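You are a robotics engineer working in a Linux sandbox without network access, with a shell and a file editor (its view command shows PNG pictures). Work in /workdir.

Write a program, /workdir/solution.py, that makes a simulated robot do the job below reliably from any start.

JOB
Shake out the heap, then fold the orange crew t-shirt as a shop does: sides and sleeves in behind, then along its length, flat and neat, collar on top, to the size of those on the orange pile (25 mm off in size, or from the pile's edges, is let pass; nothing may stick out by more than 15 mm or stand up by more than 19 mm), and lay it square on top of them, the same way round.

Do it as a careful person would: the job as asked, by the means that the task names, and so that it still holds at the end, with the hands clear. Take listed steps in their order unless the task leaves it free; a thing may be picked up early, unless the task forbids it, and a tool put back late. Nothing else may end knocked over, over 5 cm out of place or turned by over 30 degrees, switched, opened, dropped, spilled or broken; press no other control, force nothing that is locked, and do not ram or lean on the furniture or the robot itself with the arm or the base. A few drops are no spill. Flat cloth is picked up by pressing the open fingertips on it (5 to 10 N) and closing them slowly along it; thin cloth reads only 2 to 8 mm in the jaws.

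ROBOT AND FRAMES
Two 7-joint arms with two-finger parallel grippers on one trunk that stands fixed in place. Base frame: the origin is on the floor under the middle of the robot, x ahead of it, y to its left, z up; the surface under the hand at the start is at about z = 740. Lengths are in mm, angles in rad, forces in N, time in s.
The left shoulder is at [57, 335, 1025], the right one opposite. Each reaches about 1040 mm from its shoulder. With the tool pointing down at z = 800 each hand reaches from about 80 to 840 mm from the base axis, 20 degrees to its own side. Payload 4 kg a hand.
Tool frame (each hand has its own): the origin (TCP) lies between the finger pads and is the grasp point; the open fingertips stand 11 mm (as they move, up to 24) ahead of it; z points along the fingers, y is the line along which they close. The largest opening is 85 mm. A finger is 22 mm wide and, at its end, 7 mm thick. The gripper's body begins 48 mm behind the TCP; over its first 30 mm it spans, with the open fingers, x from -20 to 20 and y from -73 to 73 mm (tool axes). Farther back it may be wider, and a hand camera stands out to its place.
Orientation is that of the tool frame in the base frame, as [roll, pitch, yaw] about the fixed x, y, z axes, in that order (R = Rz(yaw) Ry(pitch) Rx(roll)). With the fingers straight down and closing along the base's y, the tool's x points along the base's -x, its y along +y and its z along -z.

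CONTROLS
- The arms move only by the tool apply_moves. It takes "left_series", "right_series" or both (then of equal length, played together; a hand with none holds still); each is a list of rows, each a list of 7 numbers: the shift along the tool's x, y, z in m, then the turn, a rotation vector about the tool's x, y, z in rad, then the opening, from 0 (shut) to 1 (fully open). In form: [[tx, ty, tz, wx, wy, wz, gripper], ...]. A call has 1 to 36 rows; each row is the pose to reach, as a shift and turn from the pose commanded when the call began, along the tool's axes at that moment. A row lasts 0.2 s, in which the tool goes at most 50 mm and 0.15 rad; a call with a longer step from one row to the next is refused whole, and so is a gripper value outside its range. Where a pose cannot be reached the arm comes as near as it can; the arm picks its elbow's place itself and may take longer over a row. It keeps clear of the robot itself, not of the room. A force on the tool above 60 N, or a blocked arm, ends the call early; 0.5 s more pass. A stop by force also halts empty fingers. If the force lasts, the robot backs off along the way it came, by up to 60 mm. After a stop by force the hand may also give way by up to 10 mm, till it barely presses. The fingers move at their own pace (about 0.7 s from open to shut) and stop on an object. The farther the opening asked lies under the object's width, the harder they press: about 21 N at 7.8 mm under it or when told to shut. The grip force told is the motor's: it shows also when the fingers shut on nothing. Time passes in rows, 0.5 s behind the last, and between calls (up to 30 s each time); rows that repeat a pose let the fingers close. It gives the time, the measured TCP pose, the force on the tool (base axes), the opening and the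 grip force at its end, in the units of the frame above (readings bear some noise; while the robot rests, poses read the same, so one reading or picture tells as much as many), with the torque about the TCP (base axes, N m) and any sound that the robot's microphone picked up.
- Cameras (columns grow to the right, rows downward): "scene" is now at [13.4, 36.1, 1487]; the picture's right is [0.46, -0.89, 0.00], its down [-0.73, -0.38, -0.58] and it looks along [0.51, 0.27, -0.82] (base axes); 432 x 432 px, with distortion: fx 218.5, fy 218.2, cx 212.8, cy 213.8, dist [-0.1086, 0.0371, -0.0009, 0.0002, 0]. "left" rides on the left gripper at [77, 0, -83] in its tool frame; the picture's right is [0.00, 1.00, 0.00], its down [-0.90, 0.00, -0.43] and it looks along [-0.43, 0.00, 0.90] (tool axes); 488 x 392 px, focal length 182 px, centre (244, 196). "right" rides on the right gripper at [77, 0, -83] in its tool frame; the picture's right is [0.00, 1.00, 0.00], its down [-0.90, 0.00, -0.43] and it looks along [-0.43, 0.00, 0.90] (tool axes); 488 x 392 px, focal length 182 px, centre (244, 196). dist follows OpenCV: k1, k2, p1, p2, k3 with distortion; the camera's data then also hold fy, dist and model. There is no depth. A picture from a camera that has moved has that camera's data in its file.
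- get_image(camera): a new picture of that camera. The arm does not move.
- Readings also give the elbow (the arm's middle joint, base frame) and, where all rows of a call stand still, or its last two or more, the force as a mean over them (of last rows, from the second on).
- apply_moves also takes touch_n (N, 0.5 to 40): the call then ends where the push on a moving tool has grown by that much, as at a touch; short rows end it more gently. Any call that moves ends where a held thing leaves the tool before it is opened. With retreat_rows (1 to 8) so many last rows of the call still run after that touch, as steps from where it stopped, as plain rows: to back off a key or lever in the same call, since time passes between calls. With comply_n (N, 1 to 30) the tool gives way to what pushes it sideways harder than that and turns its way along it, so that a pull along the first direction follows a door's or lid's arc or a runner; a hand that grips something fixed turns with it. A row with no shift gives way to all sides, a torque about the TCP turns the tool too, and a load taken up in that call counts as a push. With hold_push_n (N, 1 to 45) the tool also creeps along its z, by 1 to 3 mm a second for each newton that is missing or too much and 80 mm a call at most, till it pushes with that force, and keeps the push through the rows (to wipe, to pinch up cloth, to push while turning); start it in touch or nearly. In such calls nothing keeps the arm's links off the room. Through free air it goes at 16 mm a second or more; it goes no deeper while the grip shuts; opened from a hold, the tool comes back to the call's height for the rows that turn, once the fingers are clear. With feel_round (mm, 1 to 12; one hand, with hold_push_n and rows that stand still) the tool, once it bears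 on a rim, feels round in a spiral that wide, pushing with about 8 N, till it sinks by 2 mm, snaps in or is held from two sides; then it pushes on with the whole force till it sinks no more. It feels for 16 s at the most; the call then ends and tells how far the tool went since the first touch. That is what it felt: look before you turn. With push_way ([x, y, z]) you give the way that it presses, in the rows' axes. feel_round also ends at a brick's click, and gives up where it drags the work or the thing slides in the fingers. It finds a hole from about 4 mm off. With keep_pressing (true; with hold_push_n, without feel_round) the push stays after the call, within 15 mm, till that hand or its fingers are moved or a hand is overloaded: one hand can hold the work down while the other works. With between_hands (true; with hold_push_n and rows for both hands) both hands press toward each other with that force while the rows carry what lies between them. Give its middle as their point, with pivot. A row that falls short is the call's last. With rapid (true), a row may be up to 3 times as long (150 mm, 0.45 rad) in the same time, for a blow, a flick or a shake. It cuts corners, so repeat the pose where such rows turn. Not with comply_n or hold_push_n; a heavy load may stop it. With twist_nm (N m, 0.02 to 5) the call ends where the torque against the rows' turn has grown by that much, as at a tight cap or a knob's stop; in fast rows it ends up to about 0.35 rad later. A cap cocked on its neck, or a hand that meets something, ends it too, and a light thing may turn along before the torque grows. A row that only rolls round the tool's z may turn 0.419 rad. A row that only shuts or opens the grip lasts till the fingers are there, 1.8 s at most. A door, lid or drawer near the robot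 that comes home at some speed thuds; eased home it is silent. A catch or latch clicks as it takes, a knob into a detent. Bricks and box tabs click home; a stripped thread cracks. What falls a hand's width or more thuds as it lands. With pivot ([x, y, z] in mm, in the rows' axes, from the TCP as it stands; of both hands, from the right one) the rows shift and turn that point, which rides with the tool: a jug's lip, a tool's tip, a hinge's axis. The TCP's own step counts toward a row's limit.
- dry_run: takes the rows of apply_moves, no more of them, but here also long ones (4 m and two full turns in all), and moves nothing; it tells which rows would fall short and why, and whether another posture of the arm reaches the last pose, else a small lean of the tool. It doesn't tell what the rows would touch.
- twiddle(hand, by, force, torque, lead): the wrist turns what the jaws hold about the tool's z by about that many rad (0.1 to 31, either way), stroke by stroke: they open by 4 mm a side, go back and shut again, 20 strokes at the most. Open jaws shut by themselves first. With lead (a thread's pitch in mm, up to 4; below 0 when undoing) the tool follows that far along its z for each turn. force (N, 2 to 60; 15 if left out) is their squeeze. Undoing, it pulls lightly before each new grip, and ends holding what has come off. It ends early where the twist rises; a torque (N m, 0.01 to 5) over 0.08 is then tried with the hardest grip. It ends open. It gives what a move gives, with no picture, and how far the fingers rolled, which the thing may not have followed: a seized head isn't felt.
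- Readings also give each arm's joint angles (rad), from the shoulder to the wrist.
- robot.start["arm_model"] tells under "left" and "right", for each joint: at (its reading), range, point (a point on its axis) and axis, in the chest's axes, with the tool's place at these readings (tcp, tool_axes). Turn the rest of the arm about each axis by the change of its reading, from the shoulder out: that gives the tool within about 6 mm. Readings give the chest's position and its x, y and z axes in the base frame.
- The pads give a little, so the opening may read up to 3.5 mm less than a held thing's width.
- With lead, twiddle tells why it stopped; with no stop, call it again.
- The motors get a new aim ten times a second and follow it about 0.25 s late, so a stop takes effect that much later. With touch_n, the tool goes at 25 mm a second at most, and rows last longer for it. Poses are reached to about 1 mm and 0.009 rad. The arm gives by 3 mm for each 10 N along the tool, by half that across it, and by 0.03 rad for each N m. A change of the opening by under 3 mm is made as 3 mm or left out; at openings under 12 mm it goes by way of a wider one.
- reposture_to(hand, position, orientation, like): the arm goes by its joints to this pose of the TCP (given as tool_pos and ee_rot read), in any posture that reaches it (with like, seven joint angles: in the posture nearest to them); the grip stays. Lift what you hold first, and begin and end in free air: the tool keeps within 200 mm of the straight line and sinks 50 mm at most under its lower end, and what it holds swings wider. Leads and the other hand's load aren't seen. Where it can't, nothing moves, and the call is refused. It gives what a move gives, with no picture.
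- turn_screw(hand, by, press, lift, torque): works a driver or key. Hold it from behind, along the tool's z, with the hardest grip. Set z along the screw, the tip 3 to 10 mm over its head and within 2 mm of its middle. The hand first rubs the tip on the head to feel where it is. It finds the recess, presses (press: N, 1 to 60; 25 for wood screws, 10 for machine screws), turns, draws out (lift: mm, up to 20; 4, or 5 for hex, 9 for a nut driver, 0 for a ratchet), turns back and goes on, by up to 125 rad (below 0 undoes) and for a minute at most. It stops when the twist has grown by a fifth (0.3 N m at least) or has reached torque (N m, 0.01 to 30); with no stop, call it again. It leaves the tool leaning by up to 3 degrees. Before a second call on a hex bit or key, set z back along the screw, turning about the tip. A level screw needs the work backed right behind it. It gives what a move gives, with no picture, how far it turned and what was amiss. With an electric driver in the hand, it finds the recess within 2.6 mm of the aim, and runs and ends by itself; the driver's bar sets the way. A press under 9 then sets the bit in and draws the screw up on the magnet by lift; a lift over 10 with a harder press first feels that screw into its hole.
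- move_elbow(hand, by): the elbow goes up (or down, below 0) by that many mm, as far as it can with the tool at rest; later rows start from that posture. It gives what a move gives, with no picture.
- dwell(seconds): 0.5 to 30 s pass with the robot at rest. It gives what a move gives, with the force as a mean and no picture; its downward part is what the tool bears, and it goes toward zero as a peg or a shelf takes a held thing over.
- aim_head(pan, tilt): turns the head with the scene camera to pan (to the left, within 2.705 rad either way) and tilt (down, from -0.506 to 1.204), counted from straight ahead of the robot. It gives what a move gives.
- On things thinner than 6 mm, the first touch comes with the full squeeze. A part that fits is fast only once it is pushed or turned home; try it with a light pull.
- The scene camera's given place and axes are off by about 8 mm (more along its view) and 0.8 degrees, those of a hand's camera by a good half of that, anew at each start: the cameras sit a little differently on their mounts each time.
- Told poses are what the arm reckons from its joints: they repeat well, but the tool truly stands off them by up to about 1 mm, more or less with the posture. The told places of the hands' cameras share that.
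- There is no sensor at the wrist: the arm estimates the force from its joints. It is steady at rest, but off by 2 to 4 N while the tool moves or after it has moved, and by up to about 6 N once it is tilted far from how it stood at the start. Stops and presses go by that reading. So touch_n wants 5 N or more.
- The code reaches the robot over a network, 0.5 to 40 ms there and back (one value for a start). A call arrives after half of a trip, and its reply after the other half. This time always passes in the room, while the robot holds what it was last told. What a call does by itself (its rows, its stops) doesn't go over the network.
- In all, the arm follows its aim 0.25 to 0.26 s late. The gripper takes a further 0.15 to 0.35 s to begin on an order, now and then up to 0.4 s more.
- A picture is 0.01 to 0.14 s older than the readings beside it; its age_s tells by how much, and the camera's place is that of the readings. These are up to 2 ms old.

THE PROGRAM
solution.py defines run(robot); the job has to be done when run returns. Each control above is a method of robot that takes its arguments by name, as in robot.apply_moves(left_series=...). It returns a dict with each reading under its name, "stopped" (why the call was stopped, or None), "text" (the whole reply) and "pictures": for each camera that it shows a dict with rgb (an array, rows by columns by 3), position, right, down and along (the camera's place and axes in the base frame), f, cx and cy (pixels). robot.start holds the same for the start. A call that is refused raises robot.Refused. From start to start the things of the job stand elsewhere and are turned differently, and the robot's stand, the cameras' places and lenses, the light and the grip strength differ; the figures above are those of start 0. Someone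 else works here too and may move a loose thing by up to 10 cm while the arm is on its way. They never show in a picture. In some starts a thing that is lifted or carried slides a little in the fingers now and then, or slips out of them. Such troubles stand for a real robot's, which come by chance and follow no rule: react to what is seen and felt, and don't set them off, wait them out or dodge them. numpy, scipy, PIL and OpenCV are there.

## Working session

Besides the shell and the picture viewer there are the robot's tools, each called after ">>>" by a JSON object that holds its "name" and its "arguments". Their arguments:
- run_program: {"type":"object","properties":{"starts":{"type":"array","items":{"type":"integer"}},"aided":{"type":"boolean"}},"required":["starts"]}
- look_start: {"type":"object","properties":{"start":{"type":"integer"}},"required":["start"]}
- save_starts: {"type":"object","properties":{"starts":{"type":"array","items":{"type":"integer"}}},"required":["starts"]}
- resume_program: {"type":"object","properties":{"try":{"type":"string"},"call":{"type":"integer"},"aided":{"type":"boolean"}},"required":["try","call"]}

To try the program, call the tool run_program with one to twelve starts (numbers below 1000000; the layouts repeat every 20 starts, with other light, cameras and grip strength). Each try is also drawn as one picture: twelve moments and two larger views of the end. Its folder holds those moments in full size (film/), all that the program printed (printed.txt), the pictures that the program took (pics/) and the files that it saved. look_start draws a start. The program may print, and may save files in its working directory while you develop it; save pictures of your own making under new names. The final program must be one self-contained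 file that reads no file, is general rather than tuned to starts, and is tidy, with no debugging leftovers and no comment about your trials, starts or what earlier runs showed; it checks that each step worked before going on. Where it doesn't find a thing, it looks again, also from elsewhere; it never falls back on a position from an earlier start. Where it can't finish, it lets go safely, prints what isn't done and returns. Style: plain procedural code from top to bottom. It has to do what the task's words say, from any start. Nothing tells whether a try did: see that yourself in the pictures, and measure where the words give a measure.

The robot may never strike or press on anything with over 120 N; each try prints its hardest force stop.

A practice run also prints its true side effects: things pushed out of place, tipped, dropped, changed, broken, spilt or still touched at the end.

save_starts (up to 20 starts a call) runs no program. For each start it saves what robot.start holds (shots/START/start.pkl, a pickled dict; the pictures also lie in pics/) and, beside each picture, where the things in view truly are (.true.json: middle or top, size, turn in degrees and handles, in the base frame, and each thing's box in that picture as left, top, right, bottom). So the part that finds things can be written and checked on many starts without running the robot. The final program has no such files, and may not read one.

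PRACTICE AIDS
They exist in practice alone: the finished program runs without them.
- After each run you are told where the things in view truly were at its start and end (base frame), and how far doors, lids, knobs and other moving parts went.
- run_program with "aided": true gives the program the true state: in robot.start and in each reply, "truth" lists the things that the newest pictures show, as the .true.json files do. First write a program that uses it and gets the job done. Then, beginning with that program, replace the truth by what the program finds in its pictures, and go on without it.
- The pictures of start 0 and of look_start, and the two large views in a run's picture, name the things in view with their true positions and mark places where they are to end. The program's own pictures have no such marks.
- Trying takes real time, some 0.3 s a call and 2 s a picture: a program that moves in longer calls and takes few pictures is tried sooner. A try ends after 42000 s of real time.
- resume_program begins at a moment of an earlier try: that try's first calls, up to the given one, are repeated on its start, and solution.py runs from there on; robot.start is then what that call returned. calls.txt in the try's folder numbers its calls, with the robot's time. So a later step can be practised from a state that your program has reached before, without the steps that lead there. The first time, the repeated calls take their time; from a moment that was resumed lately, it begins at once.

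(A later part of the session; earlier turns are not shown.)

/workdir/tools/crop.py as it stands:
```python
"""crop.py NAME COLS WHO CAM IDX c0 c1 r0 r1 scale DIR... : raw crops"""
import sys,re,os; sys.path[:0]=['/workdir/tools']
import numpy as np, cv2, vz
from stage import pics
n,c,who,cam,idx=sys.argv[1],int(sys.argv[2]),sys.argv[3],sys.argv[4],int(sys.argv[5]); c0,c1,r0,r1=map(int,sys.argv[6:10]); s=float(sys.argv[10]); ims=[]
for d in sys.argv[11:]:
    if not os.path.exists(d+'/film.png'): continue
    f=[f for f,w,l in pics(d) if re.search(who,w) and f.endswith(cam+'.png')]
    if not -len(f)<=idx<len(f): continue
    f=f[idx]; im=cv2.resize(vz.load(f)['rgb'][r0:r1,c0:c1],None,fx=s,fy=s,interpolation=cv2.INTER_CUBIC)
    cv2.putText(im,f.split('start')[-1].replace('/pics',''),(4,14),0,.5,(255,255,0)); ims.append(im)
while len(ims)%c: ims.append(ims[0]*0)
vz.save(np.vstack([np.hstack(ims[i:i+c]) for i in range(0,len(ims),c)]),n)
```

View /workdir/view/s1.png

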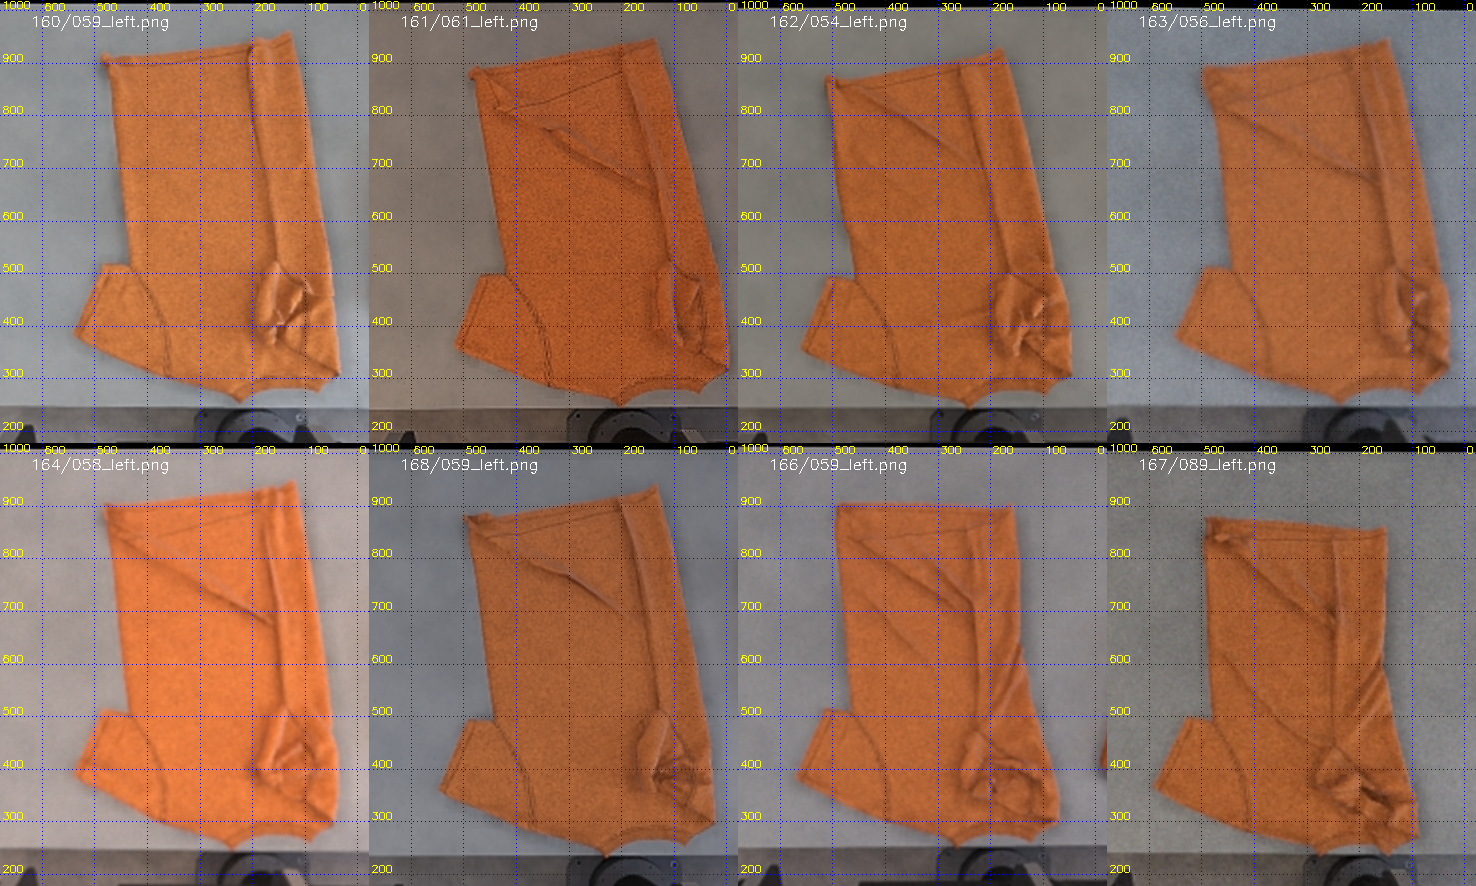

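```bash
cd /workdir; D=$(for s in 172 173 176 178 179 183 174 180 182; do echo runs/015_start$s; done); python3 tools/crop.py h1 5 "^lift_onto" scene 0 180 400 40 300 1.7 $D; for s in 173 179 176 178 172 182; do echo == $s; grep -v " pic " runs/015_start$s/log.txt | awk '/ packet /{n++} / heights /{n=9} n==1' | cut -c1-270 | sed -E 's/ q\[[^]]*\]//g'; done
```

```text
== 173
128.5 packet [-129,141] {left=352 right=352} 337
128.5 pinch {left=[524,286] right=[539,167]} 64 0
132.0   . press_and_shut<pinch 10 | l [526,298,766] F[-2, 0, 9] w64.8 lag2 | r [543,153,766] F[1, -1, 6] w64.4 lag4  t7329
134.7   . press_and_shut<pinch 2 | l [526,301,770] F[-2, -2, 10] w8.0 lag3 | r [542,152,772] F[-2, 1, 10] w8.0 lag5  t7636
136.8   . press_and_shut<pinch 4 | l [525,301,792] F[-1, 0, -2] w7.7 lag1 | r [543,151,792] F[0, 0, -2] w7.3 lag3  t7857
140.6   . lift_onto_pile<fold_and_lay 11 | l [409,230,1158] F[-3, 1, 2] w7.7 lag1 | r [427,81,1157] F[0, 0, 0] w6.6 lag2  t8102
143.7   . lift_onto_pile<fold_and_lay 11 | l [829,-226,1146] F[-5, 3, 0] w7.7 lag2 | r [847,-376,1149] F[-3, 0, -1] w6.6 lag2  t8293
143.7 over pile
149.2   . lift_onto_pile<fold_and_lay 14 | l [505,-266,813] F[-4, 1, 2] w7.7 lag2 | r [524,-418,816] F[-2, 3, 0] w6.6 lag4  t8630
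151.3   . let_go<lift_onto_pile 4 | l [457,-271,913] F[-4, 2, 0] w30.4 lag3 | r [475,-423,916] F[-2, 0, 0] w30.1 lag3  t8698
153.8   . lift_onto_pile<fold_and_lay 6 | l [449,251,1099] F[0, 0, -1] w30.4 lag2  t8702
156.9   . picture_from_above<bumps_on_pile 8 | l [479,661,1150] F[-2, 0, -1] w84.7 lag2 | r [577,-263,1138] F[0, 1, 1] w85.0 lag2  t8709
158.7   . picture_from_above<bumps_on_pile 2 | l [479,661,1150] F[-2, 1, -3] w84.7 lag1 | r [577,-383,1138] F[0, 2, 1] w85.0 lag2  t8713
== 179
133.4 packet [-120,119] {left=352 right=346} 321
133.4 pinch {left=[548,228] right=[572,113]} 64 0
136.6   . press_and_shut<pinch 10 | l [550,238,766] F[0, 1, 7] w65.6 lag2 | r [575,103,766] F[1, -1, 4] w64.4 lag2  t7863
139.1   . press_and_shut<pinch 2 | l [547,240,771] F[-2, 1, 12] w8.8 lag5 | r [575,100,770] F[-1, 0, 8] w8.0 lag5  t8077
140.5   . press_and_shut<pinch 4 | l [547,242,790] F[1, 1, 0] w6.8 lag2 | r [576,99,790] F[0, 0, 0] w7.6 lag1  t8186
143.1   . lift_onto_pile<fold_and_lay 10 | l [398,221,1140] F[-1, 1, 0] w6.8 lag2 | r [420,74,1147] F[0, 0, -1] w7.6 lag1  t8346
145.7   . lift_onto_pile<fold_and_lay 10 | l [754,-128,1136] F[-1, 1, -1] w6.8 lag3 | r [764,-278,1140] F[0, 0, 0] w7.2 lag4  t8500
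145.7 over pile
149.7   . lift_onto_pile<fold_and_lay 14 | l [445,-155,820] F[0, 3, 1] w6.8 lag2 | r [448,-301,817] F[2, 1, 1] w7.6 lag2  t8731
151.5   . let_go<lift_onto_pile 4 | l [397,-158,920] F[2, 4, 0] w29.6 lag2 | r [400,-305,917] F[0, -1, 0] w30.4 lag2  t8793
154.6   . lift_onto_pile<fold_and_lay 6 | l [452,250,1098] F[-2, 2, 0] w29.6 lag3  t8799
158.2   . picture_from_above<bumps_on_pile 8 | l [482,662,1146] F[0, 3, 0] w85.2 lag5 | r [498,-158,1135] F[2, -1, 1] w84.8 lag2  t8807
160.0   . picture_from_above<bumps_on_pile 2 | l [481,661,1146] F[1, 4, -1] w85.2 lag4 | r [499,-277,1135] F[1, -2, 1] w84.8 lag2  t8812
== 176
124.2 packet [-138,131] {left=328 right=328} 330
124.2 pinch {left=[565,240] right=[579,121]} 64 0
127.7   . press_and_shut<pinch 10 | l [565,255,767] F[-3, 1, 10] w65.2 lag5 | r [586,110,766] F[0, -1, 3] w64.4 lag5  t6980
129.9   . press_and_shut<pinch 2 | l [565,258,772] F[-5, 1, 11] w7.3 lag5 | r [586,108,771] F[-1, -1, 6] w5.9 lag6  t7144
131.4   . press_and_shut<pinch 4 | l [564,259,791] F[-3, 0, -2] w6.4 lag5 | r [586,106,791] F[0, -2, -2] w5.9 lag3  t7272
134.9   . lift_onto_pile<fold_and_lay 11 | l [443,190,1149] F[-5, 1, 0] w6.4 lag5 | r [456,38,1152] F[0, 0, -2] w5.9 lag1  t7588
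138.2   . lift_onto_pile<fold_and_lay 10 | l [739,-213,1141] F[-3, 2, -2] w5.9 lag5 | r [709,-361,1147] F[1, 0, -3] w5.6 lag1  t7854
138.2 over pile
141.9   . lift_onto_pile<fold_and_lay 14 | l [438,-145,819] F[0, 0, 4] w6.4 lag3 | r [406,-294,821] F[4, 0, 2] w5.6 lag2  t8110
144.5   . let_go<lift_onto_pile 4 | l [389,-134,916] F[-3, 0, -1] w30.0 lag6 | r [358,-283,920] F[0, 0, -1] w30.5 lag1  t8279
146.6   . lift_onto_pile<fold_and_lay 6 | l [449,253,1099] F[-2, -1, 0] w30.0 lag3  t8290
149.5   . picture_from_above<bumps_on_pile 6 | l [480,663,1151] F[-2, 0, -1] w85.1 lag3 | r [467,-193,1136] F[1, 0, 0] w85.1 lag1  t8297
151.5   . picture_from_above<bumps_on_pile 2 | l [480,662,1150] F[-1, -1, 0] w85.1 lag2 | r [467,-312,1136] F[-2, -2, 0] w85.1 lag1  t8302
== 178
123.0 packet [-120,123] {left=327 right=328} 351
123.0 pinch {left=[562,226] right=[579,77]} 64 0
126.1   . press_and_shut<pinch 10 | l [563,234,766] F[0, -1, 4] w64.8 lag2 | r [582,65,766] F[1, 2, 7] w64.4 lag4  t7242
128.4   . press_and_shut<pinch 2 | l [564,236,772] F[-3, -2, 9] w8.8 lag5 | r [581,65,773] F[-2, 3, 10] w9.2 lag6  t7446
130.5   . press_and_shut<pinch 4 | l [564,237,792] F[0, -1, 0] w8.0 lag1 | r [582,63,793] F[-1, 2, -1] w8.0 lag3  t7663
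133.8   . lift_onto_pile<fold_and_lay 10 | l [392,217,1177] F[-1, -1, 0] w7.6 lag1 | r [413,44,1175] F[-1, 2, -2] w8.0 lag1  t7930
136.2   . lift_onto_pile<fold_and_lay 9 | l [716,-105,1175] F[-3, -1, -2] w7.6 lag3 | r [736,-279,1172] F[0, 3, 0] w8.0 lag3  t8080
136.2 over pile
140.2   . lift_onto_pile<fold_and_lay 15 | l [380,-143,824] F[1, -1, 1] w7.6 lag2 | r [400,-317,823] F[2, 3, 1] w8.0 lag3  t8332
142.4   . let_go<lift_onto_pile 4 | l [332,-148,923] F[0, 0, -1] w29.6 lag2 | r [352,-322,923] F[-1, 2, -1] w30.0 lag3  t8450
144.3   . lift_onto_pile<fold_and_lay 5 | l [449,250,1101] F[0, -1, 0] w29.6 lag2  t8454
147.2   . picture_from_above<bumps_on_pile 7 | l [480,660,1150] F[0, 0, 0] w84.8 lag1 | r [453,-152,1136] F[0, 0, 0] w85.2 lag2  t8461
148.4   . picture_from_above<bumps_on_pile 2 | l [480,660,1150] F[0, 0, 0] w84.8 lag1 | r [452,-272,1137] F[0, 0, 0] w85.2 lag2  t8465
== 172
123.5 packet [-140,131] {left=348 right=348} 333
123.5 pinch {left=[553,309] right=[568,164]} 64 0
127.0   . press_and_shut<pinch 10 | l [558,317,766] F[2, 1, 7] w65.2 lag4 | r [571,154,766] F[0, 0, 4] w64.4 lag2  t6363
128.9   . press_and_shut<pinch 2 | l [557,318,771] F[0, -1, 12] w10.4 lag5 | r [572,152,772] F[0, 2, 6] w10.8 lag5  t6527
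130.3   . press_and_shut<pinch 4 | l [557,320,790] F[1, 0, -1] w7.6 lag4 | r [572,151,791] F[0, 1, -1] w7.2 lag2  t6646
133.2   . lift_onto_pile<fold_and_lay 11 | l [446,257,1155] F[1, 1, 0] w7.2 lag2 | r [458,88,1157] F[1, 2, -1] w7.2 lag2  t6885
136.4   . lift_onto_pile<fold_and_lay 11 | l [915,-145,1138] F[1, -1, 2] w7.2 lag3 | r [884,-312,1138] F[-1, 4, -3] w6.8 lag2  t7104
136.4 over pile
140.2   . lift_onto_pile<fold_and_lay 14 | l [602,-89,818] F[2, 0, 1] w7.2 lag4 | r [569,-256,819] F[0, 2, 0] w6.8 lag2  t7436
142.3   . let_go<lift_onto_pile 4 | l [554,-80,918] F[2, 1, 0] w30.0 lag3 | r [521,-247,918] F[0, 1, -2] w30.0 lag1  t7606
145.1   . lift_onto_pile<fold_and_lay 6 | l [451,250,1099] F[0, 0, 0] w30.4 lag1  t7612
147.9   . picture_from_above<bumps_on_pile 7 | l [481,660,1147] F[0, 0, 1] w85.2 lag3 | r [644,-141,1136] F[0, 0, -1] w85.2 lag2  t7619
149.1   . picture_from_above<bumps_on_pile 2 | l [481,660,1147] F[0, 1, 0] w85.2 lag3 | r [644,-261,1136] F[1, 1, -1] w85.2 lag2  t7623
== 182
137.3 packet [-149,130] {left=335 right=337} 343
137.3 pinch {left=[582,226] right=[598,100]} 64 0
140.5   . press_and_shut<pinch 10 | l [583,237,766] F[0, -1, 2] w64.0 lag2 | r [603,87,767] F[2, 0, 2] w64.0 lag4  t7547
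142.7   . press_and_shut<pinch 2 | l [583,240,770] F[0, -2, 6] w8.8 lag5 | r [603,85,772] F[0, 0, 6] w6.3 lag7  t7766
144.2   . press_and_shut<pinch 4 | l [582,241,792] F[-1, 0, -1] w8.8 lag2 | r [604,84,792] F[1, 0, -2] w5.9 lag3  t7905
147.0   . lift_onto_pile<fold_and_lay 11 | l [457,174,1168] F[-1, 1, 0] w8.4 lag2 | r [482,18,1166] F[1, 0, -2] w5.9 lag2  t8089
150.9   . lift_onto_pile<fold_and_lay 10 | l [794,-179,1157] F[0, -2, 2] w8.0 lag2 | r [837,-331,1156] F[0, 1, -2] w5.9 lag3  t8308
150.9 over pile
154.8   . lift_onto_pile<fold_and_lay 14 | l [473,-269,817] F[0, 0, 3] w8.0 lag2 | r [518,-420,817] F[3, 0, -1] w5.9 lag3  t8548
160.7   . let_go<lift_onto_pile 4 | l [426,-281,917] F[0, -1, 1] w30.1 lag2 | r [471,-433,918] F[1, 0, -2] w30.1 lag3  t8746
163.4   . lift_onto_pile<fold_and_lay 6 | l [449,250,1102] F[0, -1, 1] w30.1 lag2  t8757
166.8   . picture_from_above<bumps_on_pile 9 | l [480,661,1151] F[0, -1, -1] w84.7 lag1 | r [557,-241,1139] F[0, 1, 0] w85.0 lag3  t8764
167.9   . picture_from_above<bumps_on_pile 2 | l [480,661,1151] F[0, -1, -1] w84.7 lag1 | r [557,-362,1139] F[-1, 1, 0] w85.0 lag3  t8768
```

View /workdir/view/h1.png

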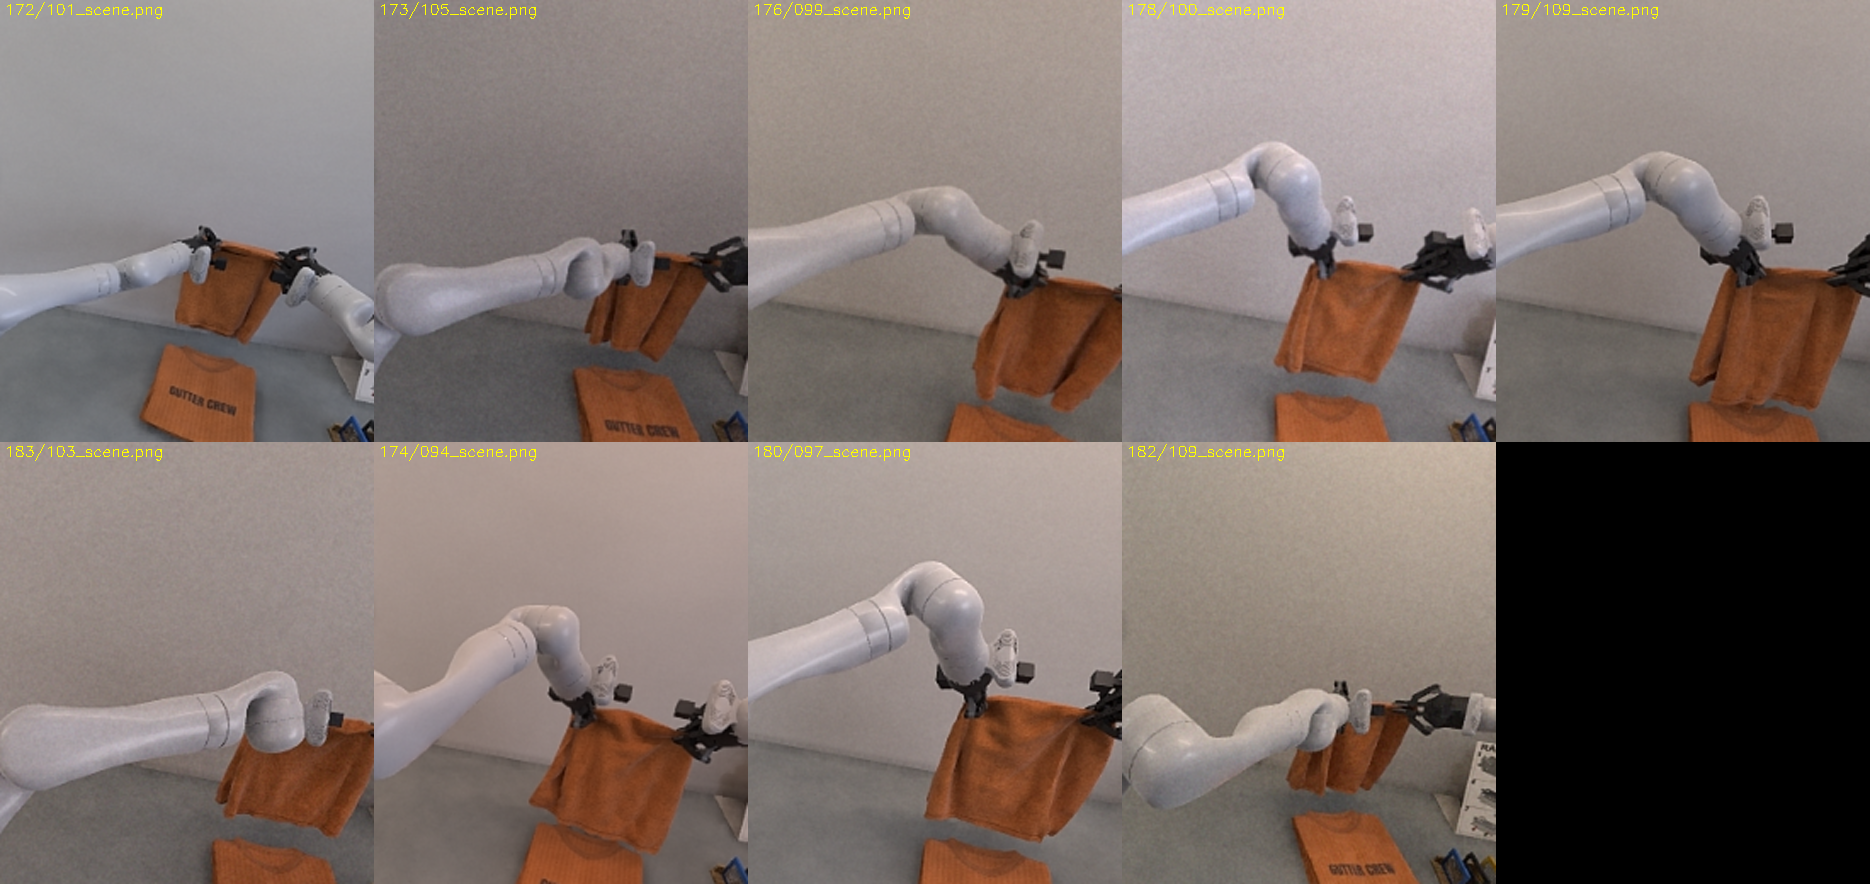

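```bash
cd /workdir && wc -l src/*.py && cat src/a_head.py src/b_motion.py
```

```text
  132 src/a_head.py
  129 src/b_motion.py
  202 src/c_vision.py
  140 src/d_fit.py
  257 src/e_steps.py
  229 src/f_fold.py
   85 src/g_run.py
   75 src/z_dev.py
 1249 total
"""Shake out the heaped t-shirt, fold it as a shop does and lay it on the pile."""

import re

import cv2
import numpy as np
from scipy.ndimage import gaussian_filter1d
from scipy.spatial import cKDTree
from scipy.spatial.transform import Rotation

HANDS = ("left", "right")
OTHER = {"left": "right", "right": "left"}
SIDE = {"left": 1.0, "right": -1.0}
SHOULDER = {"left": np.array([57.0, 335.0, 1025.0]), "right": np.array([57.0, -335.0, 1025.0])}
HAND_LENGTH = 310.0  # from the wrist to the tool's origin
CAMERA_ON_HAND = np.array([77.0, 0.0, -83.0])
JAWS = 85.0
TABLE = 740.0
TABLE_EDGE = 245.0
UP = np.array([0.0, 0.0, 1.0])

state = {}  # the robot, its last reply, each hand's commanded pose, and the pile


class Setback(Exception):
    """A step did not work, so that the shirt has to be looked at afresh."""


# ---------------------------------------------------------------- geometry

def unit(vector):
    vector = np.asarray(vector, float)
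    return vector / max(np.linalg.norm(vector), 1e-9)


def heading(angle):
    return np.array([np.cos(angle), np.sin(angle)])


def angle_of(vector):
    return float(np.arctan2(vector[1], vector[0]))


def wrapped(angle):
    return (angle + np.pi) % (2 * np.pi) - np.pi


def distance(a, b):
    return float(np.linalg.norm(np.subtract(a, b)))


def at_height(spots, z):
    spots = np.asarray(spots, float)[..., :2]
    return np.concatenate([spots, np.full(spots.shape[:-1] + (1,), z)], -1)


def turned(points, angle):
    c, s = np.cos(angle), np.sin(angle)
    return np.asarray(points, float) @ np.array([[c, s], [-s, c]])


def placed(frame, points):
    """Table places of points given in a flat frame."""
    return turned(points, frame["angle"]) + frame["origin"]


def mirrored(point, line):
    along = unit(line[1] - line[0])
    return 2 * (line[0] + (point - line[0]) @ along * along) - point


def unplaced(frame, points):
    return turned(np.asarray(points, float) - frame["origin"], -frame["angle"])


def rotation(vector):
    return Rotation.from_rotvec(vector).as_matrix()


def turn_between(first, second):
    return Rotation.from_matrix(first.T @ second).as_rotvec()


def azimuth(hand, point):
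    return angle_of(np.asarray(point[:2]) - SHOULDER[hand][:2])


def pointing(yaw, lean=0.0, toward=None):
    """Fingers down with the tool's x at yaw, then leant toward a bearing (by default the yaw)."""
    toward = yaw if toward is None else toward
    upright = rotation(yaw * UP) @ np.diag([1.0, -1.0, -1.0])
    return rotation(lean * np.array([np.sin(toward), -np.cos(toward), 0.0])) @ upright


def tilt_and_yaw(axes):
    """An orientation as the turn that leans it from upright, and its yaw."""
    tilt = unit(np.cross(axes[:, 2], UP)) * np.arccos(np.clip(-axes[2, 2], -1, 1))
    return tilt, angle_of((rotation(-tilt) @ axes)[:, 0])


def wrist_span(hand, point, axes):
    return distance(point - HAND_LENGTH * axes[:, 2], SHOULDER[hand])


def in_air(hand, point, yaw=None):
    """A pose in free air, leaning away from the shoulder as far as the reach asks."""
    point, away = np.asarray(point, float), azimuth(hand, point)
    choices = [pointing(away if yaw is None else yaw, lean, away) for lean in np.arange(0, 1.56, 0.03)]
    return {"at": point, "axes": min(choices, key=lambda axes: max(wrist_span(hand, point, axes), 630.0))}


def tips_ahead(width):
    """How far the fingertips stand ahead of the tool's origin at an opening."""
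    return 11 + 55 * (np.sqrt(1 - (0.652 - (JAWS - width) / 114) ** 2) - 0.758)


def table_axes(hand, spot, yaw=None, least=0.0):
    """An orientation with both fingertips level that reaches the spot, its yaw near the one asked."""
    away = azimuth(hand, spot)
    off = 0.0 if yaw is None else wrapped(2 * (yaw - away)) / 2
    choices = [pointing(away + share * off, lean) for share in np.linspace(1, 0, 11) for lean in np.arange(least, 1.07, 0.02)]
    return min(choices, key=lambda axes: max(wrist_span(hand, tips_on(spot, TABLE, axes)["at"], axes), 712.0))


def within_reach(hand, spots, reach=975.0):
    spots = np.asarray(spots)
    return (np.linalg.norm(spots - SHOULDER[hand][:2], axis=-1) < reach) & (spots[..., 0] > TABLE_EDGE + 5)


def tips_on(spot, z, axes, width=5.0):
    """The pose in which the lowest edge of the fingertips is at height z over the spot."""
    return {"at": at_height(spot, z + 11 * abs(axes[2, 0])) - tips_ahead(width) * axes[:, 2], "axes": axes}


# ---------------------------------------------------------------- motion

def measured(hand):
    reply = state["reply"]
    return {"at": np.array(reply[hand + "_tool_pos"], float),
            "axes": Rotation.from_euler("xyz", reply[hand + "_ee_rot"]).as_matrix()}


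def lag(hand, pose):
    """How far the hand is from a pose, in mm; a radian counts as 150 mm."""
    now = measured(hand)
    return max(distance(now["at"], pose["at"]), 150 * np.linalg.norm(turn_between(now["axes"], pose["axes"])))


def note(reply):
    """Keep a reply; a hand that is not where it was sent goes on from where it is."""
    state["reply"] = reply
    for hand in HANDS:
        if lag(hand, state[hand]) > 8:
            state[hand].update(measured(hand))


def waypoints(legs, speed):
    """Cut legs into rows. A leg names, for either hand, a new place, axes or opening."""
    hands = [hand for hand in HANDS if any(hand in leg for leg in legs)]
    rows = {hand: [dict(state[hand])] for hand in hands}
    for leg in legs:
        starts = {hand: rows[hand][-1] for hand in hands}
        ends = {hand: {**starts[hand], **leg.get(hand, {})} for hand in hands}
        turns = {hand: turn_between(starts[hand]["axes"], ends[hand]["axes"]) for hand in hands}
        way = max(distance(starts[hand]["at"], ends[hand]["at"]) for hand in hands)
        turn = max(np.linalg.norm(turns[hand]) for hand in hands)
        count = int(np.ceil(max(leg.get("rows", 1), way / (0.2 * leg.get("speed", speed)), turn / 0.3)))
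        for hand in hands:
            start, end = starts[hand], ends[hand]
            rows[hand] += [{"at": start["at"] + share * (end["at"] - start["at"]),
                            "axes": start["axes"] @ rotation(share * turns[hand]),
                            "open": start["open"] + share * (end["open"] - start["open"])}
                           for share in np.arange(1, count + 1) / count]
    return {hand: rows[hand][1:] for hand in hands}


def send(rows, **options):
    """Send one call's rows; gives the reason why it was stopped, if it was."""
    series = {}
    for hand, poses in rows.items():
        at, axes = state[hand]["at"], state[hand]["axes"]
        series[hand + "_series"] = [[*(axes.T @ (pose["at"] - at) / 1000).tolist(),
                                     *turn_between(axes, pose["axes"]).tolist(),
                                     float(np.clip(pose["open"] / JAWS, 0, 1))] for pose in poses]
    try:
        reply = state["robot"].apply_moves(**series, **options)
    except state["robot"].Refused as refusal:
        log("REFUSED", refusal)  # DEV
        raise Setback("a move was refused: %s" % refusal) from None
    for hand, poses in rows.items():
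        state[hand] = dict(poses[-1])
    note(reply)
    trace(rows, reply)  # DEV
    if reply["stopped"] or not options.get("rapid"):
        for hand in rows:
            state[hand].update(measured(hand))
    return reply["stopped"]


def play(rows):
    """Run one call's rows. Where some of the cloth leaves the fingers but they still hold, go on."""
    keeping = [hand for hand in HANDS if holds(hand) and (hand not in rows or rows[hand][-1]["open"] == 0)]
    for _ in range(3):
        stopped = send(rows, rapid=True)
        if not stopped:
            return
        row = re.search(r"row (\d+).*left the tool", stopped)
        if not row or not all(holds(hand) for hand in keeping):
            break
        legs = [dict(zip(rows, poses)) for poses in zip(*rows.values())]
        rows = waypoints(legs[min(int(row[1]), len(legs)) - 1:], 650.0)
    raise Setback("a move was stopped: %s" % stopped)


def move(*legs, speed=450.0):
    """Run legs in calls of a few seconds each, and make sure that the hands arrive."""
    rows = waypoints(legs, speed)
    count = len(next(iter(rows.values())))
    for part in np.array_split(np.arange(count), int(np.ceil(count / 15))):
        play({hand: [poses[row] for row in part] for hand, poses in rows.items()})
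        goals = {hand: poses[part[-1]] for hand, poses in rows.items()}
        if max(lag(hand, goals[hand]) for hand in goals) > 10:
            play({hand: poses[:36] for hand, poses in waypoints([goals, {}], 250.0).items()})
        if max(lag(hand, goals[hand]) for hand in goals) > 40:
            raise Setback("a hand could not get to its place")


def repose(hand, pose):
    """Take the arm to a pose by its joints, with the elbow up and the wrist untwisted."""
    easy = [-SIDE[hand] * azimuth(hand, pose["at"]), 0.3, 0.0, 1.3, 0.0, 1.1, 0.0]
    try:
        note(state["robot"].reposture_to(hand=hand, position=pose["at"].tolist(), like=easy,
                                         orientation=Rotation.from_matrix(pose["axes"]).as_euler("xyz").tolist()))
    except state["robot"].Refused as refusal:  # DEV
        log("REFUSED", refusal)  # DEV
    except state["robot"].Refused:
        pass
    state[hand].update(measured(hand))
    log("repose", hand, state["reply"][hand + "_joint angles"], state[hand]["at"])  # DEV


def untwist(hand):
    """Bring back an arm that has wound itself toward the end of a joint's range."""
    joints = state["reply"][hand + "_joint angles"]
    if abs(joints[2]) > 1.3 or abs(joints[4]) > 1.7:
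        repose(hand, state[hand])


def shifted(hands, shift):
    return {hand: {"at": state[hand]["at"] + shift} for hand in hands}


def holds(hand):
    return state[hand]["open"] == 0 and state["reply"][hand + "_gripper_width"] > 1.0


def carry(hands, *legs, speed=450.0):
    """Move, and make sure that these hands still hold the cloth."""
    move(*legs, speed=speed)
    if not all(holds(hand) for hand in hands):
        raise Setback("the cloth slipped from the fingers")
```

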